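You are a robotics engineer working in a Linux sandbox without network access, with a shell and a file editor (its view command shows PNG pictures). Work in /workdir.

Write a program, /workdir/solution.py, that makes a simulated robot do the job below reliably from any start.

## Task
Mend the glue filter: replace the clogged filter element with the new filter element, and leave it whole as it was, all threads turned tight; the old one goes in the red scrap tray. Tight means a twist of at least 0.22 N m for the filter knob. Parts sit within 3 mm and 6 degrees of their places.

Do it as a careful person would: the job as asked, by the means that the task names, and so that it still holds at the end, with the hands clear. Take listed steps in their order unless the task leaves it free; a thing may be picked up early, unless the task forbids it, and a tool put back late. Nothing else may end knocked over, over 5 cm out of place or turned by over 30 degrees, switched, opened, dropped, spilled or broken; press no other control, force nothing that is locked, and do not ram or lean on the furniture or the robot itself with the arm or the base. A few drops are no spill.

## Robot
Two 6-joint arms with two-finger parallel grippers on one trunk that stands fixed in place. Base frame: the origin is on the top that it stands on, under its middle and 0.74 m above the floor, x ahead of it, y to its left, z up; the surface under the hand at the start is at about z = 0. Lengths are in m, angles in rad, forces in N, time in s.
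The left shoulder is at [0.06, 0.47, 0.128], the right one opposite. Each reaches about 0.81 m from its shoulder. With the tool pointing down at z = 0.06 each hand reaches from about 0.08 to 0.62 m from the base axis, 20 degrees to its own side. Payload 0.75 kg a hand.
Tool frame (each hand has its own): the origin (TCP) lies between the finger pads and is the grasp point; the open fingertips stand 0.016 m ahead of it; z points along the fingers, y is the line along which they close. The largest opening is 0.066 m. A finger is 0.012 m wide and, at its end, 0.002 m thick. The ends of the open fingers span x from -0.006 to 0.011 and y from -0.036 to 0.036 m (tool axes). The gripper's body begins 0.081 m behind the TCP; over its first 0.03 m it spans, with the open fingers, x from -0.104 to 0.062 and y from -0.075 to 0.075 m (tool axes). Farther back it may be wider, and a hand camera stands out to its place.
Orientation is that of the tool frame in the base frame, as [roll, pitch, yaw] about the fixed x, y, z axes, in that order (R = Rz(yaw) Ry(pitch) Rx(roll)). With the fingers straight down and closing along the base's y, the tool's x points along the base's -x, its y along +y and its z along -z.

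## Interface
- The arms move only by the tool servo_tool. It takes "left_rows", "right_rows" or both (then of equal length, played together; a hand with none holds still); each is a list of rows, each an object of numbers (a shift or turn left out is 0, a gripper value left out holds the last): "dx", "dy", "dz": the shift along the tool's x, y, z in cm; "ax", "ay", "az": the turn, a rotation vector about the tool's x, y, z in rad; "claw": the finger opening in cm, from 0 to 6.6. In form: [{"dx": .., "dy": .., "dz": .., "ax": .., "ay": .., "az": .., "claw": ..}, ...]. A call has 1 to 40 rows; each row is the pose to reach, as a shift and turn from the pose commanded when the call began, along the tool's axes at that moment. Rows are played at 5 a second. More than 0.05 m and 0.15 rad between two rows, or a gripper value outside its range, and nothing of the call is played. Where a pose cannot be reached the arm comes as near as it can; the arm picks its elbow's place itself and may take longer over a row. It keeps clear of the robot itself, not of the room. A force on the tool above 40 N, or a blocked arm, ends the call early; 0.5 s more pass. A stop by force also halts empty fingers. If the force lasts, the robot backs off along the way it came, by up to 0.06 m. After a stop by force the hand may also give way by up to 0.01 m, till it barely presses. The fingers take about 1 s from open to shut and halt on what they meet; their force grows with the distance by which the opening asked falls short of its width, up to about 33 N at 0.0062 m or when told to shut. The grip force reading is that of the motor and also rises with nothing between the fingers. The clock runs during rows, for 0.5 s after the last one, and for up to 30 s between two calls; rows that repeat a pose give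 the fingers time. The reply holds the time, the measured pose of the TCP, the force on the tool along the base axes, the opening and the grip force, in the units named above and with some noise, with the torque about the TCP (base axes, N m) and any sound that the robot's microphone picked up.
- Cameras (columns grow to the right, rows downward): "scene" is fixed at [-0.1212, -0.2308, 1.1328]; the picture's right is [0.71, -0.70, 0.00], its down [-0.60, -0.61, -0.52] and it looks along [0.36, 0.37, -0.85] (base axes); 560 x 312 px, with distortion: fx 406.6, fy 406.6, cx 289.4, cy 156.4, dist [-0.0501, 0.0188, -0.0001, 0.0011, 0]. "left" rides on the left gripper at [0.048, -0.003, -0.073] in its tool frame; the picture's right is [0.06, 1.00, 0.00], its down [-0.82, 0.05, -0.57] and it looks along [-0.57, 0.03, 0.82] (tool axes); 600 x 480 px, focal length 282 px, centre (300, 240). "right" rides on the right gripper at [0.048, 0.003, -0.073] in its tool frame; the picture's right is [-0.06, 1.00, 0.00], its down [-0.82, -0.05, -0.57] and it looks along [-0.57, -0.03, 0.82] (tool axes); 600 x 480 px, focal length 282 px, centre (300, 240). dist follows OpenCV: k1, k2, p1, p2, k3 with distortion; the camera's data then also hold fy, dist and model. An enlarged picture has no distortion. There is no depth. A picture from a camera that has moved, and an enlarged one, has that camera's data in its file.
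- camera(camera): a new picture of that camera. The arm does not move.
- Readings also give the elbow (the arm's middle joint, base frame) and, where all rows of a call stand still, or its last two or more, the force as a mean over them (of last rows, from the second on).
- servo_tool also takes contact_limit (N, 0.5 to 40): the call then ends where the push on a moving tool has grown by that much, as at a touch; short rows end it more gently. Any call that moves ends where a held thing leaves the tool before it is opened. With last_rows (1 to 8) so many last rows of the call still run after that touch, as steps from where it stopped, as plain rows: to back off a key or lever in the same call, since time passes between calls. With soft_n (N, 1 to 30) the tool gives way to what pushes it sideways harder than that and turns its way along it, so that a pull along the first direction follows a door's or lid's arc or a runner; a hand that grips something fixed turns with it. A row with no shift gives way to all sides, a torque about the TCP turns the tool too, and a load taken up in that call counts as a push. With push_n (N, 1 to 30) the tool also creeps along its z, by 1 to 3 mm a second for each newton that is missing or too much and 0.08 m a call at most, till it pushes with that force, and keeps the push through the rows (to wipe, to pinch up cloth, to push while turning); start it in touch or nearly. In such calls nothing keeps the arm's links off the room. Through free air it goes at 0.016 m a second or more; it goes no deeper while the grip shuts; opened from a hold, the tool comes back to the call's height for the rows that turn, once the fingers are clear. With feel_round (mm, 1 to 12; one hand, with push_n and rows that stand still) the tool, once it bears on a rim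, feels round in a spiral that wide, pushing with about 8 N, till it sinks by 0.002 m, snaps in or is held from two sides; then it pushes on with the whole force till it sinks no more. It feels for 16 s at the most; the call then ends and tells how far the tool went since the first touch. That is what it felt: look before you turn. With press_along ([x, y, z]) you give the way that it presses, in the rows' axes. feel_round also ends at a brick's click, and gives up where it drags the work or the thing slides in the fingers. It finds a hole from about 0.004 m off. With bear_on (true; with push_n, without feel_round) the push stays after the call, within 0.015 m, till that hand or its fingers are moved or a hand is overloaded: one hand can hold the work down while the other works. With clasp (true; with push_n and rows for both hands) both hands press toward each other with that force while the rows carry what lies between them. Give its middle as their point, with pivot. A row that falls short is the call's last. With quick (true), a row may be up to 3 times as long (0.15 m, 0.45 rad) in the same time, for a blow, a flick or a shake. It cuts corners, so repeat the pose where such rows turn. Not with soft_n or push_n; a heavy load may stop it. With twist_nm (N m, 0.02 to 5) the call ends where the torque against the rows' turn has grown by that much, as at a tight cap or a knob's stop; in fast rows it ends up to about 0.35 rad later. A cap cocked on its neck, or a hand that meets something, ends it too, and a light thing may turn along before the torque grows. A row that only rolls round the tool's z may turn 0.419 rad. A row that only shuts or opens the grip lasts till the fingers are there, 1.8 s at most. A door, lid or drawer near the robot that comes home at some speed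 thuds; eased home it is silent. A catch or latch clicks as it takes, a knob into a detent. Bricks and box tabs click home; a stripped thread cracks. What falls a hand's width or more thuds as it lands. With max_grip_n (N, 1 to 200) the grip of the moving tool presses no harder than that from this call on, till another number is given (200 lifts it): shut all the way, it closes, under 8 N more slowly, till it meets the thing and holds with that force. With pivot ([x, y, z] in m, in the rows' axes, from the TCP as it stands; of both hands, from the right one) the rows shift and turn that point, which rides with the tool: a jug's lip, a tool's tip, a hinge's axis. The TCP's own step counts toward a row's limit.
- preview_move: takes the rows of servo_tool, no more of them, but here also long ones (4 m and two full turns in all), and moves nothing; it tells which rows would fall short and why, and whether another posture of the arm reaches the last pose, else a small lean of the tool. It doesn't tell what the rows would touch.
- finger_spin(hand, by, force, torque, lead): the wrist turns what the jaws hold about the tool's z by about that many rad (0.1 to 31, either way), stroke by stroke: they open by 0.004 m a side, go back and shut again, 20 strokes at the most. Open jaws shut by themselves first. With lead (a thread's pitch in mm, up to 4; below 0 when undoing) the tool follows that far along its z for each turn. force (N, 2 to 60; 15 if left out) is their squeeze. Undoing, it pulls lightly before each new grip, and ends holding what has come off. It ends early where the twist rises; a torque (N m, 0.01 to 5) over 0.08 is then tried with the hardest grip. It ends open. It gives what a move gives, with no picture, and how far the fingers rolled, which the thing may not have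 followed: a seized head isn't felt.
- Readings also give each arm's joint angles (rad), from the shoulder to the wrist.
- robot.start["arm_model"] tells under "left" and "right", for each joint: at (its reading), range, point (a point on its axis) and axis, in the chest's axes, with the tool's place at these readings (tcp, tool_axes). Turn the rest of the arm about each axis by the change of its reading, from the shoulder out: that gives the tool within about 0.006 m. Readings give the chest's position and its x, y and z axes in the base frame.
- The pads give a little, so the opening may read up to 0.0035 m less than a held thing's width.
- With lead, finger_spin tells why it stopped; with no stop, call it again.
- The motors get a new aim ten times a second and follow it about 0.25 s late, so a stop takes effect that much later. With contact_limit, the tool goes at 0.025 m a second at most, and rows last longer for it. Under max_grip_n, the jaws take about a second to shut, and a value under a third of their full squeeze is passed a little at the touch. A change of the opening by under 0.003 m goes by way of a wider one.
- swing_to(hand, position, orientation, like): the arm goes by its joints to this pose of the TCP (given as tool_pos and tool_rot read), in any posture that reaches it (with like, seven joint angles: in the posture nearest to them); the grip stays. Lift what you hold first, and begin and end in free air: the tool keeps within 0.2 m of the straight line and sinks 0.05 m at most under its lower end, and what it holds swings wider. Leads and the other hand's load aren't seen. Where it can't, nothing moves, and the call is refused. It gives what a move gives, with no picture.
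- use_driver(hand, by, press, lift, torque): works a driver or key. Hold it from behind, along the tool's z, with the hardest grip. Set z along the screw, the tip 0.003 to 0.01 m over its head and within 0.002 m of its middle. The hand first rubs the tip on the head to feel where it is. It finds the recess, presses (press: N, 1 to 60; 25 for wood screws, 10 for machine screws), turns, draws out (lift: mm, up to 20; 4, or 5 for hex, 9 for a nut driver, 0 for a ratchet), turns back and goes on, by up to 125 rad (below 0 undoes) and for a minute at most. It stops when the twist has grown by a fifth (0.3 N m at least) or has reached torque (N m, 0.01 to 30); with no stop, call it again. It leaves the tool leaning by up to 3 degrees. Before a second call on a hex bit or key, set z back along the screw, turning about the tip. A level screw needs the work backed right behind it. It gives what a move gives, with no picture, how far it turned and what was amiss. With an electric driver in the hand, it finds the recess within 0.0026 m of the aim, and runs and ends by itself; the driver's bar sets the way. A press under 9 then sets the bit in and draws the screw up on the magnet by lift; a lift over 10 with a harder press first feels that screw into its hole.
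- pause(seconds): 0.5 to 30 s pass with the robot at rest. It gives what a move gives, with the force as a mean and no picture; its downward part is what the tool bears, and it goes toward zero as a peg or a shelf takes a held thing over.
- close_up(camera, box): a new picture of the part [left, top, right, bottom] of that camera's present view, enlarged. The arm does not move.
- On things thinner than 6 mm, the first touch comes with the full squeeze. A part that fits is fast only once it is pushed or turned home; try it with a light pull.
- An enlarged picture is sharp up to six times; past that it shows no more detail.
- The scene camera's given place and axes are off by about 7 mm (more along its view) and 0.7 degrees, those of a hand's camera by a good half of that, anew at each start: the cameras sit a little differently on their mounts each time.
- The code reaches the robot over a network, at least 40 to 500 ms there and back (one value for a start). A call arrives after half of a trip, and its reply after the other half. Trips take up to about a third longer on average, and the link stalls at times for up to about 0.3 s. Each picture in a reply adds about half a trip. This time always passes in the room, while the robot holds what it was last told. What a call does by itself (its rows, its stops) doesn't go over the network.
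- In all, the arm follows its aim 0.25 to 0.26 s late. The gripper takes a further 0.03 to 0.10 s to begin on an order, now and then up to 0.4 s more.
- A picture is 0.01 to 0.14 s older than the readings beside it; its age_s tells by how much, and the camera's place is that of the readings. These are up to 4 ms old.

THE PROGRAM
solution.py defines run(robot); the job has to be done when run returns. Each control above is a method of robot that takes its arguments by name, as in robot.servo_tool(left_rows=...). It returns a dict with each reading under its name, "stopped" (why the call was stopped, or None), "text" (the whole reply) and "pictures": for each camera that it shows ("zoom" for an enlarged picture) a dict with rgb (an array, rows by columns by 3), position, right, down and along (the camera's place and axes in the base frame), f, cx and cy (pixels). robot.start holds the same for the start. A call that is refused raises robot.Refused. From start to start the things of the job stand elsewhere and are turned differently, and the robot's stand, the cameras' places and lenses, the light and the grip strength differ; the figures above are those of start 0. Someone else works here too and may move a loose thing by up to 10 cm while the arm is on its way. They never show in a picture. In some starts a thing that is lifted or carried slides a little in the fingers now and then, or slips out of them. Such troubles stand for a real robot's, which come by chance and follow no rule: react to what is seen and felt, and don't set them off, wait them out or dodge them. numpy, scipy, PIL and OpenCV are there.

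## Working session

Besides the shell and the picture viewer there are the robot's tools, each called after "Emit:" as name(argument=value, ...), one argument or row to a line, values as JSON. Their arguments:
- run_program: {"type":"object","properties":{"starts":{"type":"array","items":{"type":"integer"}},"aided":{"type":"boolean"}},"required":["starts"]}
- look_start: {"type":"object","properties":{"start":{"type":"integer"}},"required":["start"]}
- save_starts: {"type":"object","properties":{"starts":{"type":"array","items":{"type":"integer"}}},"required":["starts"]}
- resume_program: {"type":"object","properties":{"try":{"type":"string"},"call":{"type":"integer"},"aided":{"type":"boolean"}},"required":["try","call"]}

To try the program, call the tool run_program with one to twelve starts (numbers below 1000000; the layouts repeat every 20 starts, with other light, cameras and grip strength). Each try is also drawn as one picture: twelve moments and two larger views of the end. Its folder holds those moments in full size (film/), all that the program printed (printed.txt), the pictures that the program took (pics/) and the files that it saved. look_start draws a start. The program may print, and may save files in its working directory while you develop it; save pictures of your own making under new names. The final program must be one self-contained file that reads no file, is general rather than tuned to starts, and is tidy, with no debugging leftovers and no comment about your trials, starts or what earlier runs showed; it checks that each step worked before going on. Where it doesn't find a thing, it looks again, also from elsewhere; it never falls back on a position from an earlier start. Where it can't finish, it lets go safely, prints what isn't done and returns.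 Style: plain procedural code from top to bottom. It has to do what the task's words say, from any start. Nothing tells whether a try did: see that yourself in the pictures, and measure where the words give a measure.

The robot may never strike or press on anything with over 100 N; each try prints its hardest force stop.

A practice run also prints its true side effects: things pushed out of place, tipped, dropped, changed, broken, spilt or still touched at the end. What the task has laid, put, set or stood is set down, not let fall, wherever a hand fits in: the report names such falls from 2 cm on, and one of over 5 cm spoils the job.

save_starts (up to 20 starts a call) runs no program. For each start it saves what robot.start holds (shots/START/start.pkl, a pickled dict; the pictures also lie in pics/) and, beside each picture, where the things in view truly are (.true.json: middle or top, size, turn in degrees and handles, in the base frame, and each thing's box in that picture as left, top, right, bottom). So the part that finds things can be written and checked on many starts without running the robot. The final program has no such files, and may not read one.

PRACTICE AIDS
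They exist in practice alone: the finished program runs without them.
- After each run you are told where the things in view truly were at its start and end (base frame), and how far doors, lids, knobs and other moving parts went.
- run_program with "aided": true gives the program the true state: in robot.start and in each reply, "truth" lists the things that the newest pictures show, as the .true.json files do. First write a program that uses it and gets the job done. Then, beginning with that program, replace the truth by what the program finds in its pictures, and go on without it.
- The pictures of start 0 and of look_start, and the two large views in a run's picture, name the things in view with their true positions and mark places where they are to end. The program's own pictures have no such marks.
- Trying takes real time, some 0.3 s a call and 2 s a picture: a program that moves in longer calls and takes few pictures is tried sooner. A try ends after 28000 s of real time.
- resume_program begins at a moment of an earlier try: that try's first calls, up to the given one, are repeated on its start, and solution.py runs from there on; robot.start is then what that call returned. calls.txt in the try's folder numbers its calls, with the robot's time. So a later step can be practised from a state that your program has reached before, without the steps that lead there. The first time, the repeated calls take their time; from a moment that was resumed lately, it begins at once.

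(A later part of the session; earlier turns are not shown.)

```bash
cd /workdir; cat src/20_vision.py src/30_room.py
```

```text
# ---------------------------------------------------------------- pictures

def table_colour(rgb):
    pixels = rgb[::4, ::4].reshape(-1, 3).astype(float)
    pixels = pixels[np.ptp(pixels, axis=1) < 0.3 * pixels.max(axis=1)]
    return np.median(pixels[pixels.sum(axis=1) >= np.percentile(pixels.sum(axis=1), 60)], axis=0)


def lens_of(picture):
    return {"f": picture["f"], "centre": np.array([picture["cx"], picture["cy"]]) - 0.5,
            "size": np.array(picture["rgb"].shape[1::-1])}


def view_of(picture, white):
    """A picture without distortion, in which the bare table is white, with its camera."""
    view, rgb = lens_of(picture), np.ascontiguousarray(picture["rgb"])
    if "dist" in picture:
        given, wanted = (np.array([[view["f"], 0, view["centre"][0]], [0, fy, view["centre"][1]], [0, 0, 1]])
                         for fy in (picture.get("fy", view["f"]), view["f"]))
        rgb = cv2.undistort(rgb, given, np.array(picture["dist"], float), None, wanted)
    return dict(view, image=(rgb / white).astype(np.float32), white=white, tints={},
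                eye=np.array(picture["position"]), axes=picture_axes(picture))


def place_camera(arm, view):
    """Put a hand's view where the calibration says that it was taken."""
    place, axes, _ = true_forward(arm, view["q"])
    view["tool"] = place, axes
    view["eye"] = place + axes @ (arm["mount"][0] + arm["cal"][SHIFT])
    view["axes"] = axes @ turn(arm["cal"][TURN]) @ arm["mount"][1]
    return view


def box_around(view, points):
    """The box of a picture's own proportions that holds these points."""
    size = view["size"]
    pixels = np.clip(project(view, np.array(points)), 0, size)
    low, high = pixels.min(axis=0), pixels.max(axis=0)
    half = size / 2 * np.clip(np.max((high - low) / size), 0.2, 1.0)
    middle = np.clip((low + high) / 2, half, size - half)
    return np.round(np.r_[middle - half, middle + half]).astype(int).tolist()


def hand_view(arm, points=None):
    """A new picture from the hand's camera, enlarged round the points if any are given."""
    robot, side = arm["robot"], arm["side"]
    if points is None:
        picture = robot.camera(camera=side)["pictures"][side]
    else:
        box = box_around(place_camera(arm, dict(arm["lens"], q=arm["q"])), points)
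        picture = robot.close_up(camera=side, box=box)["pictures"]["zoom"]
    return hand_view_of(arm, picture)


def hand_view_of(arm, picture):
    view = view_of(picture, arm["white"])
    axes = view["axes"] @ arm["mount"][1].T
    view["q"] = inverse(arm, view["eye"] - axes @ arm["mount"][0], axes, arm["q"], forward)[0]
    view["opening"] = arm["opening"]
    keep(arm, picture, view)
    return place_camera(arm, view)


def scene_view(world, points=None):
    """A new picture from the scene camera, enlarged round the points if any are given."""
    robot, first = world["robot"], world["scene"]
    if points is None:
        picture = robot.camera(camera="scene")["pictures"]["scene"]
    else:
        picture = robot.close_up(camera="scene", box=box_around(first, points))["pictures"]["zoom"]
    return dict(view_of(picture, first["white"]), eye=first["eye"])


def project(view, points):
    local = (points - view["eye"]) @ view["axes"]
    return view["centre"] + view["f"] * local[..., :2] / np.maximum(local[..., 2:], 1e-3)


def on_plane(view, pixel, z):
    ray = view["axes"] @ np.r_[(pixel - view["centre"]) / view["f"], 1.0]
    return view["eye"] + ray * (z - view["eye"][2]) / min(ray[2], -0.05)


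def scale_at(view, points):
    """Pixels to the metre."""
    return view["f"] / np.maximum((points - view["eye"]) @ view["axes"][:, 2], 1e-3)


def sample(image, pixels, outside=0.0):
    pixels = np.clip(pixels, -9, 9999).astype(np.float32)
    return cv2.remap(image, pixels[..., 0], pixels[..., 1], cv2.INTER_LINEAR, borderValue=(outside,) * 3)


def ramp(value, low, high):
    return np.clip((value - low) / (high - low), 0.0, 1.0)


def lead(a, b):
    return (a - b) / (a + b + 0.1)


def tint(view, colour):
    """For each pixel, from 0 to 1, how much it looks like that colour."""
    if not view["tints"]:
        r, g, b = cv2.split(cv2.GaussianBlur(view["image"], (0, 0), 0.6))
        most, least = np.maximum.reduce([r, g, b]), np.minimum.reduce([r, g, b])
        grey, blue = ramp(lead(most, least), 0.3, 0.2), lead(b, r) * ramp(lead(b, g), -0.01, 0.02)
        view["tints"] = {"blue": 0.6 * ramp(blue, 0.035, 0.07) + 0.4 * ramp(blue, 0.15, 0.25),
                         "green": ramp(lead(g, np.maximum(r, b)), 0.07, 0.17),
                         "red": ramp(lead(r, g), 0.2, 0.32),
                         "dark": ramp(most, 0.55, 0.4) * grey,
                         "brown": ramp(b, 0.65, 0.5) * ramp(lead(r, b), -0.08, -0.03),
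                         "table": ramp(least, 0.55, 0.7) * ramp(lead(most, least), 0.12, 0.07)}
    return view["tints"][colour]


def unblocked(view):
    """For each pixel, 1 unless a finger fills it."""
    if "open" not in view:
        view["open"] = np.ones(view["image"].shape[:2], np.float32)
        for side in (-1, 1) if "tool" in view else ():
            corners = np.array([(-0.003, -0.0007, 0.0165), (0.009, -0.0007, 0.0165), (-0.034, 0.008, -0.07),
                                (0.022, 0.028, -0.044), (0.024, 0.1, -0.044), (-0.034, 0.2, -0.07)])
            corners[:, 1] = side * (corners[:, 1] + view["opening"] / 2)
            pixels = project(view, view["tool"][0] + corners @ view["tool"][1].T)
            cv2.fillConvexPoly(view["open"], cv2.convexHull(np.round(pixels).astype(np.int32)), 0.0)
    return view["open"]


def from_above(view, image, middle, reach, cell):
    """A square of the level plane through middle, redrawn from above with x down the rows, and its points."""
    steps = np.arange(-round(reach / cell), round(reach / cell) + 1) * cell
    points = middle + np.stack(np.meshgrid(steps, steps, [0.0], indexing="ij"), axis=-1)[:, :, 0]
    return sample(image, project(view, points)), points


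# ---------------------------------------------------------------- outlines

def covered(points, eye, cylinder, behind):
    """Which points a cylinder hides from the eye or, with behind, also backs; all in the cylinder's own axes."""
    radius, low, high, _ = cylinder
    rays = eye - points
    ends = np.sort((np.array([[low + 2e-4], [high - 2e-4]]) - points[:, 2]) / (rays[:, 2] + 1e-9), axis=0)
    first = ends[0] if behind else np.maximum(ends[0], 0.0)
    nearest = -np.sum(points[:, :2] * rays[:, :2], axis=1) / (np.sum(rays[:, :2] ** 2, axis=1) + 1e-12)
    spots = points[:, :2] + np.clip(nearest, first, ends[1])[:, None] * rays[:, :2]
    return (first < ends[1]) & (np.linalg.norm(spots, axis=1) < radius)


def circle(radius, z, way):
    """Edge marks (point, tangent, outward) round a rim, way being the outward direction as (radial, axial)."""
    angles = np.linspace(0, 2 * np.pi, int(np.clip(4000 * radius, 28, 90)), endpoint=False)
    radial = np.stack([np.cos(angles), np.sin(angles), 0 * angles], axis=1)
    return np.stack([radius * radial + z * UP, np.cross(UP, radial), way[0] * radial + way[1] * UP], axis=1)


def outline(view, part, foot, axis, hole=False):
    """Edge marks of a part against what lies behind it, counted from its foot."""
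    sideways = unit(np.cross(axis, view["eye"] - foot) + 1e-9)
    frame = np.array([np.cross(sideways, axis), sideways, axis])
    eye, marks = frame @ (view["eye"] - foot), []
    for cylinder in part["shape"]:
        radius, low, high, colour = cylinder
        if colour is None:
            continue
        own = []
        for z, way in ((low, -1.0), (high, 1.0)):
            rim = circle(radius, z, (1.0, way))
            own.extend(rim[(rim[:, 0, 0] * eye[0] > radius ** 2) != (way * (eye[2] - z) > 0)])
        for side in (-1, 1) if eye[0] > 1.3 * radius else ():
            radial = level(side * np.arccos(radius / eye[0]))
            own.extend((radius * radial + z * UP, UP, radial) for z in np.arange(low + 0.002, high - 0.001, 0.003))
        own = np.array(own).reshape(-1, 3, 3)
        for other in part["shape"]:
            if other is not cylinder:
                own = own[~covered(own[:, 0], eye, other, other[3] == colour)]
        marks.extend(own)
    if hole and eye[2] > height(part):
        marks.extend(circle(part["hole"], height(part), (-1.0, 0.0)))
    marks = np.array(marks).reshape(-1, 3, 3) @ frame
    if "tool" in view and len(marks):
        points = foot + marks[:, 0]
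        in_front = np.abs((points - view["tool"][0]) @ view["tool"][1][:, 1]) < view["opening"] / 2 + 0.001
        seen = sample(unblocked(view), project(view, points)[None], 1.0)[0] > 0.5
        marks = marks[seen | (in_front & (colour_of(part) not in ("dark", "brown")))]
    return marks


def height(part):
    return part["shape"][-1][2]


def radius_of(part):
    return max(cylinder[0] for cylinder in part["shape"])


def colour_of(part):
    return part["shape"][-1][3]


def normals_of(view, marks, origin):
    """The marks' pixels and outward normals in the picture."""
    pixels = project(view, origin + marks[:, 0])
    along, out = (project(view, origin + marks[:, 0] + 1e-4 * marks[:, k]) - pixels for k in (1, 2))
    normals = unit(along[:, ::-1] * [1, -1])
    return pixels, normals * np.where(np.sum(normals * out, axis=1) < 0, -1.0, 1.0)[:, None]


def lattice(reach, step, ways):
    """All shifts up to reach along each of the ways."""
    steps = np.arange(-round(reach / step), round(reach / step) + 1) * step
    return np.array(list(itertools.product(steps, repeat=len(ways)))) @ np.array(ways)


def best_shift(view, marks, origin, colour, shifts, slack):
    """The shift with which the marks best have the colour inside them and not outside, and its score up to 1."""
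    if len(marks) < 12:
        return 0.0, np.zeros(3)
    normals = normals_of(view, marks, origin)[1]
    normals = normals * np.maximum(slack * scale_at(view, origin + marks[:, 0]), 1.0)[:, None]
    pixels = project(view, origin + marks[:, 0] + shifts[:, None])
    inside, outside = sample(tint(view, colour), pixels - normals), sample(tint(view, colour), pixels + normals, 1.0)
    scores = np.mean(inside * (1.0 - outside), axis=1)
    good = scores >= scores.max() - 0.02
    return float(scores.max()), shifts[good].mean(axis=0) if np.ptp(shifts[good], axis=0).max() < 6 * slack \
        else shifts[scores.argmax()]


def find_edges(view, marks, origin, colour, reach):
    """Look up to reach across each mark for the colour's edge: which were found, their pixels, and their normals
    in metres to the pixel."""
    pixels, normals = normals_of(view, marks, origin)
    scales = scale_at(view, origin + marks[:, 0])
    steps = np.linspace(-1.5, 1.5, 49)
    offsets = steps * np.maximum(reach * scales, 2.0)[:, None]
    lines = pixels[:, None] + offsets[..., None] * normals[:, None]
    sideways = normals[:, None, ::-1] * [1, -1]
    profile = sum(sample(view["image"], lines + k * sideways, np.nan) for k in (-1, 0, 1)) / 3
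    profile = cv2.blur(np.nan_to_num(profile), (3, 1))
    jump = np.linalg.norm(profile[:, 4:] - profile[:, :-4], axis=2)
    inside, outside = (sample(tint(view, colour), lines[:, 2:-2] + k * normals[:, None]) for k in (-3, 3))
    merit = jump * inside * (1.3 - outside) * np.exp(-0.5 * steps[2:-2] ** 2)
    rows, peak = np.arange(len(marks)), np.argmax(merit[:, 4:-4], axis=1) + 4
    around = peak[:, None] + np.arange(-4, 5)
    weights = np.maximum(jump[rows[:, None], around] - 0.6 * jump[rows, peak][:, None], 0.0) + 1e-9
    offset = np.sum(weights * offsets[rows[:, None], around + 2], axis=1) / weights.sum(axis=1)
    within = np.all((lines >= 1) & (lines <= np.array(view["image"].shape[1::-1]) - 2), axis=(1, 2))
    found = within & (jump[rows, peak] > 0.05) & (inside[rows, peak] > 0.5)
    return found, (pixels + offset[:, None] * normals)[found], (normals / scales[:, None])[found]


def edge_misses(view, points, pixels, normals, reach):
    """How far, in metres, points lie off their edges, with strays counting less."""
    misses = np.sum((project(view, points) - pixels) * normals, axis=1)
    return misses / (1.0 + (4.0 * misses / reach) ** 2) ** 0.3


def fit(view, part, foot, axis, spread, reaches=(0.003, 0.0015, 0.0008)):
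    """Refine a part's foot and axis on its edges; spread is the doubt sideways, in height and in tilt.
    Also gives the share of its outline that is borne out."""
    spread, state, share = np.array(spread)[[0, 0, 1, 2, 2, 2]], np.zeros(6), 0.0
    arm = height(part) / 2 * axis

    def pose(x):
        return foot + arm + x[:3] - turn(x[3:]) @ arm, turn(x[3:])

    for reach in reaches:
        origin, rot = pose(state)
        marks = outline(view, part, origin, rot @ axis, hole=reach < 0.002)
        if len(marks) < 12:
            return foot, axis, 0.0
        found, pixels, normals = find_edges(view, marks, origin, colour_of(part), reach)
        points = marks[found, 0] @ rot

        def misses(x):
            origin, rot = pose(x)
            return np.r_[edge_misses(view, origin + points @ rot.T, pixels, normals, reach) / 0.0003, x / spread]

        result = least_squares(misses, state, x_scale=spread, max_nfev=15)
        state, share = result.x, np.sum(np.abs(result.fun[:-6]) < 1.1) / len(marks)
    origin, rot = pose(state)
    return origin, rot @ axis, share


def sightings(view, part, z=0.0, axes=(UP,)):
    """Where the part may be in a picture, resting at height z with one of the axes: (score, foot, axis), best first."""
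    colour, radius, found = colour_of(part), radius_of(part), []
    mask = (tint(view, colour) * unblocked(view) > 0.7).astype(np.uint8)
    _, _, stats, centres = cv2.connectedComponentsWithStats(mask)
    for area, centre, axis in ((a, c, axis) for a, c in zip(stats[1:, 4], centres[1:]) for axis in axes):
        lift = z + radius * np.hypot(*axis[:2]) + max(0.0, -axis[2]) * height(part)
        middle = on_plane(view, centre, lift + 0.6 * height(part) * axis[2])
        size = area / scale_at(view, middle) ** 2
        if 0.6 * radius ** 2 < size < 8 * radius * (radius + height(part)) and apart(middle, np.zeros(3)) < 0.7:
            foot, slack = middle - 0.6 * height(part) * axis, max(0.0015, 0.07 * radius)
            for reach, step in ((0.008 + 0.6 * height(part), 2 * slack), (3 * slack, slack / 2)):
                score, shift = best_shift(view, outline(view, part, foot, axis), foot, colour,
                                          lattice(reach, step, np.eye(3)[:2]), max(slack, step))
                foot = foot + shift
            found.append((score, foot, axis))
    return sorted(found, key=lambda sighting: -sighting[0])


def tray_in(view, near, reach):
    """The middle of the largest patch of red that is about as wide as the tray, and its score up to 1."""
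    cell = 0.004
    seen = unblocked(view) * (1.0 - tint(view, "brown") * (1.0 - tint(view, "red")))
    red, points = from_above(view, tint(view, "red") * seen, np.r_[near[:2], TRAY_RIM / 2], reach + 0.12, cell)
    seen = from_above(view, seen, np.r_[near[:2], TRAY_RIM / 2], reach + 0.12, cell)[0]
    distance = cell * np.hypot(*np.mgrid[-30:31, -30:31])
    shares = []
    for kernel in (distance < 0.062, (distance > 0.08) & (distance < 0.11)):
        kernel = (kernel / kernel.sum()).astype(np.float32)
        shares.append(cv2.filter2D(red, -1, kernel, borderType=cv2.BORDER_CONSTANT) /
                      (cv2.filter2D(seen, -1, kernel, borderType=cv2.BORDER_CONSTANT) + 0.1))
    scores = shares[0] - shares[1]
    best = np.unravel_index(scores.argmax(), scores.shape)
    return float(scores[best]), np.r_[points[best][:2], TRAY_FLOOR]


# ---------------------------------------------------------------- keeping clear

CRUISE = 0.12


def middle_of(part):
    return part["foot"] + part["axis"] * height(part) / 2


def obstacles(world, without=()):
    """What stands about, as upright cylinders (x, y, radius, top)."""
    x, y, _ = site = world["site"]
    things = [(0.0, 0.0, 0.047, 0.09)] + [(*arm["base"][:2], 0.11, 0.12) for arm in world["arms"]]
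    if "filter" not in without:
        things += [(x, y, 0.015, ROD_TOP), (x, y, 0.052, 0.043)]
        things += [(*(site + way * 0.045 * level(world["yaw"]))[:2], 0.055, 0.03) for way in (-1, 1)]
    if "tray" not in without:
        things.append((*world["tray"][:2], 0.095, TRAY_RIM))
    for name, part in world["parts"].items():
        if name not in without and part["state"] not in ("held", "missing"):
            lying = np.hypot(*part["axis"][:2])
            top = middle_of(part)[2] + radius_of(part) * lying + height(part) / 2 * abs(part["axis"][2])
            things.append((*middle_of(part)[:2], np.hypot(radius_of(part), height(part) / 2 * lying), top))
    return np.array(things)


def hand_points(opening, held=None):
    """Points on the fingers, the gripper's body and what it holds, in the tool's axes."""
    points = [(x, y, -0.081) for x in np.linspace(-0.104, 0.062, 9) for y in np.linspace(-0.075, 0.075, 8)]
    points += [(x, y, -0.058) for x in (0.04, 0.07) for y in (-0.02, 0.02)]
    for up, side in itertools.product(np.arange(0.0, 0.09, 0.015), (-1, 1)):
        points += [(x, side * (opening / 2 + out), FINGERTIP[2] - up)
                   for x in (-0.004 - 0.36 * up, 0.009 + 0.2 * up) for out in (0.0, 0.003 + 0.5 * up)]
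    if held is not None:
        across = unit(np.cross(held["axis"], [0.0, 1.0, 0.0]))
        points += [held["foot"] + held["axis"] * z + turn(held["axis"] * angle) @ across * radius_of(held["part"])
                   for z in (0.0, height(held["part"])) for angle in np.arange(8) * np.pi / 4]
    return np.array(points)


def clearance(things, points, place, axes):
    """The least distance from the hand to the things and to the robot's leaning camera pole."""
    x, y, z = (place + points @ axes.T).T[:, :, None]
    gaps = np.maximum(np.hypot(x - things[:, 0], y - things[:, 1]) - things[:, 2], z - things[:, 3])
    return float(min(gaps.min(), np.min(np.hypot(x + 0.3 * np.maximum(z - 0.07, 0.0), y)) - 0.022))


def travel(arm, world, place, axes, claw=None):
    """Go to a pose along a line that is drawn taut over whatever stands in the way. Away from its ends it also
    keeps above anything that may have been moved there."""
    start = tool_pose(arm)
    things, points = obstacles(world), hand_points(max(arm["opening"], claw or 0.0), arm["held"])
    poses = [start] + between(start, (place, axes), 0.02)
    heights = []
    for p, r in poses:
        floor = min(CRUISE, 3 * apart(p, start[0]), 3 * apart(p, place)) - np.min(p[2] + points @ r[2])
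        lifts = [lift for lift in np.arange(max(floor, 0.0), 0.28 - p[2], 0.004)
                 if clearance(things, points, p + lift * UP, r) > 0.012][:1]
        heights.append(p[2] + sum(lifts))
    taut = np.array(heights)
    for a, b in itertools.combinations(range(len(poses)), 2):
        taut[a:b + 1] = np.maximum(taut[a:b + 1], np.linspace(heights[a], heights[b], b - a + 1))
    route = [start]
    for pose in [(np.r_[p[:2], z], r) for (p, r), z in zip(poses, taut)] + [(place, axes)]:
        route += between(route[-1], pose, 0.025)
    if not follow(arm, joint_path(arm, route[1:]), claw):
        raise RuntimeError("the %s arm was stopped on its way: %s" % (arm["side"], arm["stopped"]))
    arm["resting"] = False


def rest(arm, world):
    travel(arm, world, np.r_[arm["base"][:2] + [0.22, 0.0], 0.28], pointing_down(0.0))
    arm["resting"] = True


def make_way(arm, world):
    """Put the other arm out of this one's way."""
    for other in world["arms"]:
        if other is not arm and not other["resting"]:
            rest(other, world)
```

```bash
cd /workdir; cat src/40_calib.py src/50_find.py
```

```text
# ---------------------------------------------------------------- calibrating an arm on the filter

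# Views of the filter: how far the tool stands back from it, how high, how far turned, how far leaning.
CALIBRATION_VIEWS = [(0.14, 0.22, 0.0, 0.0), (0.19, 0.11, 0.35, 0.3), (0.20, 0.12, -0.3, -0.05),
                     (0.07, 0.21, -1.1, 0.0), (0.05, 0.215, 0.0, -0.25), (0.07, 0.21, 1.1, 0.0),
                     (0.01, 0.205, 0.0, 0.0), (0.0, 0.185, 0.0, 0.0)]
WHOLE_FILTER = {"shape": [(0.012, 0.104, 0.109, None), (0.019, 0.109, 0.131, None), (0.0080, 0.0945, 0.104, None),
                          PARTS["housing"]["shape"][0]]}


def finger_marks(opening):
    """Edge marks along the tips and flanks of both fingers, in the tool's axes."""
    near, far = np.array([0.0078, opening / 2 - 0.0001, 0.0158]), np.array([-0.0021, opening / 2 - 0.0001, 0.0158])
    edges = [(far, near - far, [0, -1, 1]), (far, np.array([-0.361, 0.101, -1.0]) * 0.02, [-1, -1, 0]),
             (near + [0, 0.0018, 0], np.array([0.199, 0.441, -1.0]) * 0.012, [1, 0, 1])]
    marks = np.array([(start + share * run, unit(run), out) for start, run, out in edges
                      for share in np.linspace(0.12, 0.88, 8)])
    return np.concatenate([marks, marks * [1, -1, 1]])


def measure_fingers(arm, view, reach):
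    place, axes = place_camera(arm, view)["tool"]
    marks, shift = finger_marks(view["opening"]) @ axes.T, np.zeros(3)
    if reach > 0.002:
        shift = best_shift(view, marks, place, "dark", lattice(0.012, 0.001, axes.T), 0.0008)[1]
    found, pixels, normals = find_edges(view, marks, place + shift, "dark", reach / 2)
    view["marks"] = [("tool", marks[found, 0] @ axes, pixels, normals, 0.0004)]


def screw_marks(arm, view, site, turns):
    """The base plate's screws, each a dark socket in a bright head, tried at these turns of the plate."""
    cell = 0.0004
    grey, points = from_above(view, view["image"].mean(axis=2), site + SCREWS[0, 2] * UP, 0.09, cell)
    light = cv2.GaussianBlur(np.log(grey + 0.1), (0, 0), 1.2)
    ring = np.sort([np.roll(light, np.round(8 * level(angle)[:2]).astype(int), (0, 1))
                    for angle in np.arange(12) * np.pi / 6], axis=0)[1]
    sockets = np.maximum(ring - light, 0.0) * sample(unblocked(view), project(view, points))
    widened = cv2.dilate(sockets, np.ones((21, 21), np.uint8))
    cells = [np.round((SCREWS @ turn(UP * yaw).T)[:, :2] / cell).astype(int) + len(grey) // 2 for yaw in turns]
    best = int(np.argmax([np.minimum(widened[tuple(spots.T)], 0.5).sum() for spots in cells]))
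    screws, pixels = [], []
    for screw, (row, column) in zip(SCREWS, cells[best]):
        if widened[row, column] > 0.25:
            near = sockets[row - 10:row + 11, column - 10:column + 11]
            row, column = np.unravel_index(near.argmax(), near.shape) + np.array([row - 10, column - 10])
            patch = np.s_[row - 6:row + 7, column - 6:column + 7]
            weights = np.maximum(light[patch].min() + 0.5 * near.max() - light[patch], 0.0)[..., None]
            screws.append(screw)
            pixels.append(project(view, np.sum(weights * points[patch], axis=(0, 1)) / weights.sum()))
    normals = np.tile(np.eye(2), (len(screws), 1)) / scale_at(view, site)
    return turns[best], ("plate", np.repeat(screws, 2, axis=0).reshape(-1, 3),
                         np.repeat(pixels, 2, axis=0).reshape(-1, 2), normals, 0.00025)


def measure_filter(arm, view, site, reach):
    place_camera(arm, view)
    foot, shift = site + PARTS["housing"]["seat"] * UP, np.zeros(3)
    marks = outline(view, WHOLE_FILTER, foot, UP)
    if reach > 0.004:
        shift = best_shift(view, marks, foot, "blue", lattice(0.06, 0.002, np.eye(3)[:2]), 0.003)[1]
    found, pixels, normals = find_edges(view, marks, foot + shift, "blue", reach)
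    view["marks"] = [("stack", marks[found, 0] + foot - site, pixels, normals, 0.0016)]
    if reach < 0.004:
        knob = PARTS["knob"]
        marks = circle(knob["hole"], knob["seat"] + height(knob), (-1.0, 0.0))
        found, pixels, normals = find_edges(view, marks, site, "dark", reach)
        view["marks"].append(("stack", marks[found, 0], pixels, normals, 0.0008))
        known = arm["cal"][YAW] != 0.0
        yaw, screws = screw_marks(arm, view, site, [arm["cal"][YAW]] if known else np.arange(0.01, np.pi, 0.02))
        if known or len(screws[1]) >= 4:
            arm["cal"][YAW] = yaw
            view["marks"].append(screws)


def solve_calibration(arm, views, site, reach):
    """Fit the calibration to all marks; gives the share of them that it explains."""
    def misses(cal):
        arm["cal"], every = cal.copy(), [np.r_[cal[:YAW] / CAL_SPREAD[:YAW], (cal[YAW] - yaw) / CAL_SPREAD[YAW]]]
        for view in views:
            frames = {"tool": place_camera(arm, view)["tool"], "stack": (site, np.eye(3)),
                      "plate": (site, turn(UP * cal[YAW]))}
            for frame, points, pixels, normals, doubt in view["marks"]:
                origin, rot = frames[frame]
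                every.append(edge_misses(view, origin + points @ rot.T, pixels, normals, reach) / doubt)
        return np.concatenate(every)

    yaw = arm["cal"][YAW]
    rests = misses(least_squares(misses, arm["cal"], x_scale=CAL_SPREAD, max_nfev=8).x)
    return float(np.mean(np.abs(rests) < 1.0))


def calibrate(arm, world):
    """Learn where the hand and its camera truly are, from the fingers and from the filter seen from several sides."""
    site, views = world["site"], []
    corners = [site + z * UP + radius * level(angle) for radius, z in ((0.095, 0.0), (0.035, 0.166))
               for angle in np.arange(8) * np.pi / 4]
    for back, z, swing, lean in CALIBRATION_VIEWS:
        heading = bearing(arm, site) + swing
        place, axes = site - back * level(heading) + z * UP, pointing_down(heading, lean)
        if not reaches(arm, place, axes) or clearance(obstacles(world), hand_points(WIDEST), place, axes) < 0.015:
            continue
        travel(arm, world, place, axes, WIDEST)
        if not views:
            place, axes = tool_pose(arm)
            fingers = hand_view(arm, [place + axes @ [0.0, side * 0.05, 0.01] for side in (-1, 1)])
            for reach in (0.004, 0.002):
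                measure_fingers(arm, fingers, reach)
                solve_calibration(arm, [fingers], site, reach)
        views.append(hand_view(arm, corners if views else None))
        for reach in (0.006, 0.003, 0.002):
            measure_filter(arm, views[-1], site, reach)
            solve_calibration(arm, [fingers] + views, site, 2 * reach)
    for reach in (0.002, 0.001):
        measure_fingers(arm, fingers, reach)
        for view in views:
            measure_filter(arm, view, site, reach)
        share = solve_calibration(arm, [fingers] + views, site, reach)
    arm["views"] = [fingers] + views
    print(arm["side"], "cal", np.round(arm["cal"] * 1000, 1), share, len(views))
    return share > 0.8 and len(views) >= 4


# ---------------------------------------------------------------- finding things

def see(arm, part, foot, axis, spread, ways, reach=0.008, view=None):
    """Look closely at a part that should be within reach of this place, along the ways: its foot, its axis,
    and the share of its outline that is borne out."""
    margins = (radius_of(part) + reach) * np.vstack([np.eye(3), -np.eye(3)])
    view = view or hand_view(arm, np.vstack([foot + margins, foot + axis * height(part) + margins]))
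    shifts = lattice(reach, 0.001, ways)
    shift = best_shift(view, outline(view, part, foot, axis), foot, colour_of(part), shifts, 0.0015)[1]
    found = fit(view, part, foot + shift, axis, spread)
    note(arm, part, foot, axis, found)
    return found


def take_stock(world, view):
    """Note where a picture shows the loose parts, which may have been moved since they were last seen."""
    parts, found = world["parts"].values(), []
    for part in parts:
        if part["state"] in ("on table", "missing"):
            found += [(score, dict(part, foot=foot, axis=axis)) for score, foot, axis in sightings(view, part)
                      if score > 0.55 and (part["state"] == "missing" or apart(foot, part["foot"]) < 0.15)]
    noted = []
    for score, seen in sorted(found, key=lambda sighting: -sighting[0]):
        others = [other for other in parts if other["name"] != seen["name"] and other["state"] not in ("held", "missing")]
        if seen["name"] not in noted and all(apart(middle_of(seen), middle_of(other)) > 0.02 for other in others):
            print("  stock", seen["name"], round(score, 2), np.round(seen["foot"] * 1000), np.round(1000 * apart(seen["foot"], world["parts"][seen["name"]]["foot"]), 1))
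            world["parts"][seen["name"]].update(seen, state="on table")
            noted.append(seen["name"])
    return noted


def look_over(arm, world, place):
    """A wide picture of a place on the table, from well above."""
    heading = bearing(arm, place)
    for back, lean in itertools.product(np.arange(0.02, 0.5, 0.03), (0.0, 0.3)):
        spot, axes = np.r_[place[:2], 0.24] - (back + 0.24 * lean) * level(heading), pointing_down(heading, lean)
        if apart(spot, arm["base"]) < 0.2:
            spot = np.r_[arm["base"][:2], 0.24] + 0.2 * level(heading)
        if clearance(obstacles(world), hand_points(WIDEST), spot, axes) > 0.03 and reaches(arm, spot, axes):
            make_way(arm, world)
            travel(arm, world, spot, axes, WIDEST)
            break
    return hand_view(arm)


def nearest_arm(world, place):
    return min(world["arms"], key=lambda arm: apart(arm["base"], place))


def find(world, part):
    """Look for a part from above where it last was, and then from all round there."""
    last = part["foot"] * [1, 1, 0]
    part["state"] = "missing"
    for place in [last] + [last + reach * level(angle) for reach in (0.13, 0.28) for angle in np.arange(6) * np.pi / 3]:
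        if part["name"] in take_stock(world, look_over(nearest_arm(world, place), world, place)):
            return
    raise RuntimeError("the %s is nowhere to be seen" % part["name"])


def bare_spots(views, middle):
    """Points round middle that have bare table for some way round them."""
    cell, bare = 0.004, 0
    for view in views:
        seen, points = from_above(view, tint(view, "table") * unblocked(view), middle * [1, 1, 0], 0.25, cell)
        bare |= cv2.erode(cv2.medianBlur((seen > 0.5).astype(np.uint8), 3), np.ones((5, 5), np.uint8))
    room = cv2.distanceTransform(np.pad(bare, 1), cv2.DIST_L2, 5)[1:-1, 1:-1] * cell
    return points[::3, ::3][room[::3, ::3] > 0.035]


def survey(robot):
    picture = robot.start["pictures"]["scene"]
    scene = view_of(picture, table_colour(picture["rgb"]))
    site = sightings(scene, PARTS["housing"], PARTS["housing"]["seat"])[0][1] * [1, 1, 0]
    parts = {name: dict(part, name=name, foot=site + part["seat"] * UP, axis=UP, state="on rod")
             for name, part in PARTS.items()}
    parts["new element"].update(foot=sightings(scene, PARTS["new element"])[0][1], state="on table")
    return {"robot": robot, "scene": scene, "arms": [make_arm(robot, side) for side in ("left", "right")],
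            "site": site, "yaw": np.pi / 2, "tray": tray_in(scene, site, 0.6)[1], "parts": parts}


def get_ready(world):
    """Calibrate both arms, the one nearer to the filter last, and find bare table between it and the filter."""
    world["arms"].sort(key=lambda arm: apart(arm["base"], world["site"]))
    for arm in world["arms"][::-1]:
        make_way(arm, world)
        if not calibrate(arm, world):
            raise RuntimeError("the %s arm could not be calibrated on the filter" % arm["side"])
        shift = arm["cal"][BASE] * [1, 1, 0]
        for place in [world["site"], world["tray"], world["scene"]["eye"]] + [part["foot"] for part in world["parts"].values()]:
            place -= shift
        for other in world["arms"]:
            other["cal"][BASE] -= shift * other["cal"].any()
        world["yaw"] = arm["cal"][YAW]
    map_table(arm, world)


def map_table(arm, world):
    views = [look_over(arm, world, world["site"] + share * (arm["base"] - world["site"])) for share in (0.25, 0.6)]
    world["spots"] = bare_spots(views, 0.5 * (world["site"] + arm["base"]))
    score, tray = tray_in(views[-1], world["tray"], 0.08)
    print("tray", world["tray"], tray, score, len(world["spots"]))
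    if score > 0.6:
        world["tray"] = tray
```

```bash
cd /workdir; cat src/60_handle.py src/70_knob.py; cat dbg.py lib.py e3.py e4.py
```

```text
# ---------------------------------------------------------------- taking and putting

SWINGS = np.array([0.0, 0.4, -0.4, 0.8, -0.8, 1.2, -1.2, 1.6, -1.6])


def grip_place(part, foot, axes):
    """Where the tool has to be for the fingertips to pinch a part. The knob goes on the wrist's own axis."""
    return foot + part["pinch"] * UP - axes @ (FINGERTIP * [part["name"] != "knob", 1, 1])


def gape(part):
    return min(part["width"] + 0.016, WIDEST)


def carrying(arm, foot, heading):
    """The tool pose that stands the held part upright on this place."""
    axes = pointing_down(heading)
    axis = axes @ arm["held"]["axis"]
    axes = turn(unit(np.cross(axis, UP)) * angle_between(axis, UP)) @ axes
    return foot - axes @ arm["held"]["foot"], axes


def held_pose(arm):
    place, axes = tool_pose(arm)
    return place + axes @ arm["held"]["foot"], axes @ arm["held"]["axis"]


def note_hold(arm, part, foot, axis):
    place, axes = tool_pose(arm)
    arm["held"] = {"part": part, "foot": axes.T @ (foot - place), "axis": axes.T @ axis}
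    part.update(state="held")


def has_hold(arm, part):
    return part["width"] - 0.0045 < arm["opening"] < part["width"] + 0.003


def check_hold(arm, view=None):
    """See how the part sits between the fingers now."""
    part, axes = arm["held"]["part"], tool_pose(arm)[1]
    if not has_hold(arm, part):
        raise RuntimeError("the %s has left the fingers" % part["name"])
    foot, axis, share = see(arm, part, *held_pose(arm), (0.002, 0.002, 0.05), axes.T[[0, 2]], 0.008, view)
    if share < 0.4:
        raise RuntimeError("the %s is not seen between the fingers" % part["name"])
    note_hold(arm, part, foot, axis)
    tell_hold(arm)


def choose_grip(world, part, goal):
    """An arm and tool axes with which the part can be taken and then brought to goal."""
    things, choices = obstacles(world, [part["name"]]), []
    on_rod = part["state"] == "on rod"
    for (rank, arm), lean, swing in itertools.product(enumerate(world["arms"]), (0.0, 0.15, 0.3, 0.45), SWINGS):
        axes = pointing_down(bearing(arm, part["foot"]) + swing, lean)
        room = 0.02 if on_rod else clearance(things, hand_points(gape(part)), grip_place(part, part["foot"], axes), axes)
        if room > 0.002:
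            choices.append((0.5 * rank + 4 * lean + 0.3 * abs(swing) - 100 * min(room, 0.02), arm, lean, axes))
    for _, arm, lean, axes in sorted(choices, key=lambda choice: choice[0]):
        above = part["foot"] * [1, 1, 0] + (ROD_TOP + 0.012 if on_rod else 0.06) * UP
        stops = [(part["foot"], axes), (above, axes)]
        if goal is not None:
            stops.append((goal, pointing_down(bearing(arm, goal), lean)))
        if all(reaches(arm, grip_place(part, foot, axes), axes) for foot, axes in stops):
            return arm, axes
    raise RuntimeError("no arm can take the %s where it is" % part["name"])


def hover(arm, world, part, axes, z):
    """Bring the open fingertips to this height over a part."""
    make_way(arm, world)
    travel(arm, world, grip_place(part, np.r_[part["foot"][:2], z - part["pinch"]], axes), axes, gape(part))


def come_over(world, part, goal):
    """Bring a hand high over a loose part, till a picture shows it and its neighbours where they are thought to be."""
    for _ in range(6):
        arm, axes = choose_grip(world, part, goal)
        hover(arm, world, part, axes, max(CRUISE, height(part) + 0.05))
        before = obstacles(world)
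        if part["name"] not in take_stock(world, hand_view(arm)):
            find(world, part)
        elif before.shape == obstacles(world).shape and np.abs(before - obstacles(world)).max() < 0.006:
            return arm, axes
    raise RuntimeError("the %s does not stay where it is" % part["name"])


def reach_for(world, part, goal=None):
    """Bring open fingers round a part, going by what the hand's camera sees of it."""
    if part["state"] == "on rod":
        arm, axes = choose_grip(world, part, goal)
        hover(arm, world, part, axes, max(part["foot"][2] + height(part), ROD_TOP) + 0.018)
        share = see(arm, part, part["foot"], UP, (0.001, 0.001, 0.01), [UP], 0.002)[2]
    else:
        arm, axes = come_over(world, part, goal)
        hover(arm, world, part, axes, height(part) + 0.018)
        foot, _, share = see(arm, part, part["foot"] * [1, 1, 0], UP, (0.005, 0.001, 0.01), np.eye(3)[:2])
        part["foot"] = foot * [1, 1, 0]
    if share < 0.4:
        raise RuntimeError("the %s is not where it was" % part["name"])
    place = grip_place(part, part["foot"], axes)
    settle(arm, np.r_[place[:2], tool_pose(arm)[0][2]], axes, 0.002, 0.004)
    tell_miss(arm, "hover", place, axes)
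    if not move(arm, place + 0.0005 * UP, axes, 0.007, free=False, contact_limit=20):
        raise RuntimeError("the fingers met something on the way down to the %s" % part["name"])
    tell_miss(arm, "down", place, axes)
    settle(arm, place, axes, 0.0015, 0.0015, 4)
    tell_miss(arm, "settled", place, axes)
    return arm


def grip(arm, part):
    foot, axis = part["foot"], part["axis"]
    jaws(arm, 0.0, part["squeeze"])
    tell(arm, "grip")
    if not has_hold(arm, part):
        raise RuntimeError("the fingers did not close on the %s" % part["name"])
    note_hold(arm, part, foot, axis)


def lift(arm, z):
    """Raise the held part straight up till its foot is at z."""
    part, place = arm["held"]["part"], tool_pose(arm)[0]
    if not move(arm, place + (z - held_pose(arm)[0][2]) * UP, step=0.008, free=False) or not has_hold(arm, part):
        raise RuntimeError("the %s did not come up with the fingers" % part["name"])
    tell(arm, "lifted")


def take(world, part, goal=None):
    on_rod = part["state"] == "on rod"
    arm = reach_for(world, part, goal)
    grip(arm, part)
    check_hold(arm)
    lift(arm, ROD_TOP + 0.008 if on_rod else 0.015)
    return arm


def let_go(arm, state):
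    """Open the fingers and draw them up off the part."""
    part, (place, axes) = arm["held"]["part"], tool_pose(arm)
    part.update(zip(("foot", "axis"), held_pose(arm)), state=state)
    arm["held"] = None
    jaws(arm, gape(part))
    top = max(part["foot"][2] + height(part), ROD_TOP * (state == "on rod")) + 0.018
    move(arm, place + (top - (place + axes @ FINGERTIP)[2]) * UP, step=0.01)


def free_spot(arm, world):
    """A place on the bare table for the held part, and the heading with which the hand has room there.
    Low parts go close together; a tall one, which would be in the hand's way, goes apart from them."""
    part, things, choices = arm["held"]["part"], obstacles(world), []
    points, home = hand_points(gape(part)), world["site"] + 0.18 * unit((arm["base"] - world["site"]) * [1, 1, 0])
    for spot in world["spots"]:
        gap = np.min(np.linalg.norm(things[:, :2] - spot[:2], axis=1) - things[:, 2]) - radius_of(part)
        away = abs(apart(spot, home) - (0.15 if height(part) > 0.08 else 0.0))
        for swing in SWINGS if gap > 0.015 else ():
            heading = bearing(arm, spot) + swing
            room = clearance(things, points, *carrying(arm, spot, heading))
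            if room > 0.01:
                choices.append((away + 0.02 * abs(swing) - 3 * min(room, 0.018) - 3 * min(gap, 0.025), spot, heading))
    for _, spot, heading in sorted(choices, key=lambda choice: choice[0]):
        if apart(spot, arm["base"]) < 0.48 and reaches(arm, *carrying(arm, spot, heading)):
            return spot, heading
    raise RuntimeError("there is no free place for the %s" % part["name"])


def is_bare(arm, view, spot):
    """Whether all that can be seen of the table round this spot, past the held part, is bare."""
    part, foot = arm["held"]["part"], held_pose(arm)[0]
    shifts = lattice(0.05, 0.002, np.eye(3)[:2])
    points = spot + shifts[np.linalg.norm(shifts, axis=1) < radius_of(part) + 0.018]
    hull = (radius_of(part) + 0.003, -0.003, height(part), None)
    pixels = project(view, points[~covered(points - foot, view["eye"] - foot, hull, False)])[None]
    print("  bare", pixels.shape[1], len(points), np.sum(sample(tint(view, "table"), pixels, 1.0) < 0.3))
    return np.sum(sample(tint(view, "table"), pixels, 1.0) < 0.3) < 20


def look_down(arm, world, spot, heading):
    """Carry the held part to where the camera looks past it at this spot, and take a picture."""
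    travel(arm, world, *carrying(arm, np.r_[spot[:2], CRUISE] + 0.03 * level(heading), heading))
    view = hand_view(arm)
    check_hold(arm, view)
    take_stock(world, view)
    return view


def set_down(arm, world, spot, heading, state):
    part = arm["held"]["part"]
    travel(arm, world, *carrying(arm, spot + 0.02 * UP, heading))
    move(arm, *carrying(arm, spot - 0.0005 * UP, heading), 0.005, free=False, contact_limit=15)
    tell_miss(arm, "set down", *carrying(arm, spot, heading))
    if held_pose(arm)[0][2] > spot[2] + 0.006:
        raise RuntimeError("something is under the %s" % part["name"])
    let_go(arm, state)
    foot, _, share = see(arm, part, np.r_[part["foot"][:2], spot[2]], UP, (0.005, 0.001, 0.01), np.eye(3)[:2])
    if share < 0.4:
        raise RuntimeError("the %s does not stand where it was put" % part["name"])
    part.update(foot=foot, axis=UP)


def put_aside(arm, world):
    for _ in range(5):
        spot, heading = free_spot(arm, world)
        view = look_down(arm, world, spot, heading)
        room = clearance(obstacles(world), hand_points(gape(arm["held"]["part"]), arm["held"]), *carrying(arm, spot, heading))
        if room > 0.008 and is_bare(arm, view, spot):
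            return set_down(arm, world, spot, heading, "on table")
        world["spots"] = world["spots"][np.linalg.norm(world["spots"] - spot, axis=1) > 0.02]
    raise RuntimeError("no place is free for the %s" % arm["held"]["part"]["name"])


def put_in_tray(arm, world):
    for _ in range(4):
        heading = bearing(arm, world["tray"])
        score, tray = tray_in(look_down(arm, world, world["tray"], heading), world["tray"], 0.1)
        print("  tray", score, tray, world["tray"])
        moved, world["tray"] = apart(tray, world["tray"]), tray
        if score > 0.6 and moved < 0.015:
            return set_down(arm, world, tray, heading, "in tray")
    raise RuntimeError("the tray is not where it was")


def put_on_rod(arm, world):
    """Lower the held part over the rod to its seat, easing it through each narrow place."""
    part, site = arm["held"]["part"], world["site"]
    heading = bearing(arm, site)
    travel(arm, world, *carrying(arm, site + (ROD_TOP + 0.012) * UP, heading))
    check_hold(arm)
    for gate in part["gates"]:
        for offset in [np.zeros(3)] + [0.0015 * level(heading + k * np.pi / 2) for k in (0, 2, 1, 3)]:
            before = carrying(arm, site + offset + (gate + 0.004) * UP, heading)
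            move(arm, *before, 0.007, free=gate == ROD_TOP)
            tell_miss(arm, "before", *before)
            settle(arm, *before, 0.0005, 0.0015, 5)
            tell_miss(arm, "settled", *before)
            through = carrying(arm, site + offset + (gate - 0.004) * UP, heading)
            move(arm, *through, 0.002, free=False)
            tell_miss(arm, "through", *through)
            if held_pose(arm)[0][2] < gate - 0.002:
                break
        else:
            raise RuntimeError("the %s does not go over the rod" % part["name"])
    seat = carrying(arm, site + offset + part.get("rest", part["seat"]) * UP, heading)
    move(arm, *seat, 0.006, free=False, contact_limit=20)
    tell_miss(arm, "seat", *seat)
    let_go(arm, "on rod")
    foot, _, share = see(arm, part, part["foot"], UP, (0.001, 0.004, 0.02), [UP], 0.006)
    part.update(foot=site + part.get("rest", part["seat"]) * UP, axis=UP)


# ---------------------------------------------------------------- the knob

def wrist(arm):
    """The wrist's angle, clockwise as seen from above."""
    return arm["clockwise"] * arm["q"][5]


def roll_range(arm, world):
    """The span of wrist angles, round the present one, in which the hand keeps clear."""
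    things, points, ends = obstacles(world, ["filter"] + list(PARTS)), hand_points(WIDEST), []
    for limit in arm["range"][5]:
        end = arm["q"][5]
        for angle in np.linspace(end, limit - 0.2 * np.sign(limit), 30):
            if clearance(things, points, *true_forward(arm, np.r_[arm["q"][:5], angle])[:2]) < 0.015:
                break
            end = angle
        ends.append(arm["clockwise"] * end)
    return sorted(ends)


def roll(arm, aim, by, step=0.4, **options):
    angles = np.linspace(0.0, arm["clockwise"] * by, int(abs(by) / step) + 2)
    return play(arm, [aim + angle * np.eye(6)[5] for angle in angles], **options)


def twist(arm, by, step=0.4, **options):
    """Turn the gripped knob, clockwise if by is over 0, with the arm bearing lightly the way that the thread goes."""
    place, axes = tool_pose(arm)
    goal = inverse(arm, place - np.sign(by) * PITCH * UP, axes, arm["q"])[0]
    middle, half = friction_band(arm, goal)
    return roll(arm, goal + middle + 0.5 * np.sign(np.round((goal - arm["q"]) / 0.0014)) * half, by, step, **options)


def new_grip(arm, knob, angle, squeeze):
    """Open the fingers, roll the wrist to this angle, and take the knob again."""
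    arm["held"] = None
    play(arm, [arm["q"] + friction_band(arm, arm["q"])[0]])
    jaws(arm, gape(knob))
    roll(arm, arm["aim"], angle - wrist(arm))
    axes = tool_pose(arm)[1]
    axes = turn(np.cross(axes[:, 2], -UP)) @ axes
    tell_miss(arm, "regrip", grip_place(knob, knob["foot"], axes), axes)
    settle(arm, grip_place(knob, knob["foot"], axes), axes, 0.002, 0.002, 3)
    jaws(arm, 0.0, squeeze)
    if not has_hold(arm, knob):
        raise RuntimeError("the fingers did not close on the knob")


def unscrew(world):
    knob = world["parts"]["knob"]
    arm = reach_for(world, knob)
    low, high = roll_range(arm, world)
    print("range", low, high)
    turned = 0.0
    while turned < 100.0:
        new_grip(arm, knob, high, knob["squeeze"])
        if not twist(arm, low - high):
            raise RuntimeError("the hand was stopped in turning the knob")
        tell(arm, "twisted")
        turned += high - wrist(arm)
        knob["foot"] = world["site"] + min(knob["seat"] + turned * PITCH / (2 * np.pi), knob["rest"]) * UP
        start = tool_pose(arm)[0]
        move(arm, start + 0.003 * UP, step=0.002, free=False)
        rise = tool_pose(arm)[0][2] - start[2]
        tell(arm, "turned %.1f rise %.1f" % (turned, rise * 1000))
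        if rise > 0.002 and turned > 30:
            note_hold(arm, knob, knob["foot"] + rise * UP, UP)
            check_hold(arm)
            lift(arm, ROD_TOP + 0.008)
            return arm
    raise RuntimeError("the knob does not come off")


import pickle, time, os
np.set_printoptions(precision=4, suppress=True, linewidth=220)
TRACE = []; PICS = []
def trace(arm, tag, **kw):
    r = arm["reply"]; s = arm["side"]
    TRACE.append(dict(kw, tag=tag, side=s, q=arm["q"].copy(), aim=arm["aim"].copy(), bias=arm["friction"].copy(), t=r.get("t"), F=r.get(s+"_contact_force"), M=r.get(s+"_moment"), w=arm["opening"], g=r.get(s+"_gripper_force"), stopped=r["stopped"], pose=tool_pose(arm)))
    if tag == "play":
        extra = [l for l in r["text"].split("\n") if l and not l.startswith(("left", "right", "chest", "t:", "stops so far", "stopped"))]
        if extra or r["stopped"]: print("   !", s, r.get("t"), r["stopped"], extra)
def keep(arm, picture, view):
    PICS.append(dict(picture, side=arm["side"], q=view["q"], opening=arm["opening"], cal=arm["cal"].copy(), t=arm["reply"].get("t"), truth=LAST.get("truth"), held=None if arm["held"] is None else dict(arm["held"])))
LAST = {"calls": 0}
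def spy(robot):
    for name in ("camera", "close_up", "servo_tool", "swing_to", "pause", "preview_move", "finger_spin"):
        def wrap(f, name):
            def g(**k):
                LAST["calls"] += 1
                r = f(**k)
                if name in ("camera", "close_up"): LAST["truth"] = r.get("truth")
                return r
            return g
        setattr(robot, name, wrap(getattr(robot, name), name))
NAMES = {"knob": "filter knob", "washer": "fibre washer", "housing": "filter housing", "disc": "end disc", "gasket": "element gasket", "old element": "clogged filter element", "new element": "new filter element"}
def true_of(name):
    for t in LAST.get("truth") or []:
        if t["name"] == NAMES[name] and "centre" in t: return "TRUE %s foot %s tilt %s" % (t["centre"], t.get("foot_top_z"), t.get("tilt"))
    return ""
def tell(arm, tag=""):
    p, R = tool_pose(arm); r = arm["reply"]; s = arm["side"]
    print(tag, s, "t", r.get("t"), "p", np.round(p*1000, 1), "tilt", np.round(np.degrees(R[:2, 2]), 2), "w %.1f" % (arm["opening"]*1000), "g", r.get(s+"_gripper_force"), "F", r.get(s+"_contact_force"), "M", r.get(s+"_moment"), r["stopped"] or "")
def dump(**kw):
    for p in PICS:
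        if isinstance(p["rgb"], np.ndarray) and p["rgb"].ndim == 3: p["rgb"] = cv2.imencode(".png", p["rgb"])[1]
    pickle.dump(dict(kw, trace=TRACE, pics=PICS), open("trace.pkl", "wb"))
def note(arm, part, foot, axis, found):
    PICS[-1].update(part=part["name"], guess=(foot, axis), found=found, state=part["state"], call=LAST["calls"])
    print("  see #%d" % LAST["calls"], part["name"], part["state"], "foot", np.round(found[0]*1000, 1), "moved", np.round((found[0]-foot)*1000, 1), "tilt", np.round(np.degrees(found[1][:2]), 1), "share %.2f" % found[2], true_of(part["name"]))
def tell_hold(arm):
    print("  hold", np.round(arm["held"]["foot"]*1000, 1), np.round(np.degrees(arm["held"]["axis"][:2]), 1))
def tell_miss(arm, tag, place, axes):
    p, R = tool_pose(arm); r = arm["reply"]; s = arm["side"]
    print("  ", tag, s, "t", r.get("t"), "miss", np.round((p-place)*1000, 1), "deg", np.round(np.degrees(turn_of(R@axes.T)), 1), "F", r.get(s+"_contact_force"))
def checkpoint(world, tag):
    w = dict(world, robot=None, arms=[{k: v for k, v in a.items() if k not in ("robot", "views", "reply")} for a in world["arms"]], scene=dict(world["scene"], tints={}))
    pickle.dump(w, open("state_%d.pkl" % LAST["calls"], "wb")); print("== %s: call %d" % (tag, LAST["calls"]), flush=True)
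def restore(robot, run, call):
    w = pickle.load(open("/workdir/runs/%s/state_%d.pkl" % (run, call), "rb")); w["robot"] = robot; LAST["calls"] = call
    for a in w["arms"]:
        a["robot"] = robot; a["reply"] = robot.start; a["clockwise"] = np.sign(a["axes"][5] @ a["tool"][:, 2])
        for n, p in w["parts"].items(): p.update(PARTS[n])
    return w
import glob
exec("".join(open(f).read() for f in sorted(glob.glob('/workdir/src/*.py')))+open('/workdir/dbg.py').read())
from mont import mont
class Fake:
    def __init__(s,i): s.start=pickle.load(open(f'/workdir/shots/{i}/start.pkl','rb'))
def draw(view,part,foot,axis,im=None,reach=0.0008):
    im=np.clip(view['image']*170,0,255).astype(np.uint8).copy() if im is None else im
    m=outline(view,part,foot,axis,True)
    if len(m):
        for u in project(view,foot+m[:,0]): cv2.circle(im,tuple(np.round(u*16).astype(int).tolist()),14,(255,255,0),-1,cv2.LINE_AA,4)
        f,px,n=find_edges(view,m,foot,colour_of(part),reach)
        for u in px: cv2.circle(im,tuple(np.round(u*16).astype(int).tolist()),14,(255,0,255),-1,cv2.LINE_AA,4)
    return im
def load(run):
    d=pickle.load(open(glob.glob(f'/workdir/runs/{run}/trace.pkl')[0],'rb'))
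    for p in d['pics']: p['rgb']=cv2.imdecode(p['rgb'],1)
    return d
def arms_of(run):
    F=Fake(0); n=int(run.split('start')[1]); import json
    if not os.path.exists(f'/workdir/shots/{n}'): return load(run)['arms']
    F=Fake(n); return {s:make_arm(F,s) for s in ('left','right')}
def revive(a,p,cal=None):
    a['reply']={}; a['q']=p['q']; a['opening']=p['opening']; a['cal']=(p['cal'] if cal is None else cal).copy(); return hand_view_of(a,p)
def show(v): return np.clip(v['image']*170,0,255).astype(np.uint8).copy()
def dots(im,px,col,r=14):
    for u in px: cv2.circle(im,tuple(np.round(np.clip(u,-99,999)*16).astype(int).tolist()),r,col,-1,cv2.LINE_AA,4)

def run(robot):
    spy(robot)
    world = survey(robot)
    try:
        get_ready(world); checkpoint(world, "ready")
        P = world["parts"]
        arm = unscrew(world)
        set_down(arm, world, *free_spot(arm, world), "on table"); checkpoint(world, "knob off")
        for n in ("washer", "housing", "disc", "gasket"):
            arm = take(world, P[n])
            set_down(arm, world, *free_spot(arm, world), "on table"); checkpoint(world, n + " off")
        arm = take(world, P["old element"], world["tray"] + 0.04 * UP)
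        set_down(arm, world, world["tray"], bearing(arm, world["tray"]), "in tray"); checkpoint(world, "old off")
        for n in ("new element", "gasket", "disc", "housing", "washer", "knob"):
            arm = take(world, P[n], world["site"] + (ROD_TOP + 0.012) * UP)
            put_on_rod(arm, world); checkpoint(world, n + " on")
    except RuntimeError as e:
        print("FAILED", e)
    finally: dump(site=world["site"], arms={a["side"]: {k: v for k, v in a.items() if k not in ("robot", "views", "reply")} for a in world["arms"]})

def run(robot):
    spy(robot)
    world = restore(robot, "020_start0", 149)
    try:
        P = world["parts"]
        map_table(world["arms"][0], world)
        for n in ("gasket",):
            put_aside(take(world, P[n]), world); checkpoint(world, n + " off")
        put_in_tray(take(world, P["old element"], world["tray"] + CRUISE * UP), world); checkpoint(world, "old off")
        for n in ("new element", "gasket", "disc", "housing", "washer", "knob"):
            arm = take(world, P[n], world["site"] + (ROD_TOP + 0.012) * UP)
            put_on_rod(arm, world); checkpoint(world, n + " on")
    except RuntimeError as e:
        print("FAILED", e)
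    finally: dump(site=world["site"], arms={a["side"]: {k: v for k, v in a.items() if k not in ("robot", "views", "reply")} for a in world["arms"]})
```

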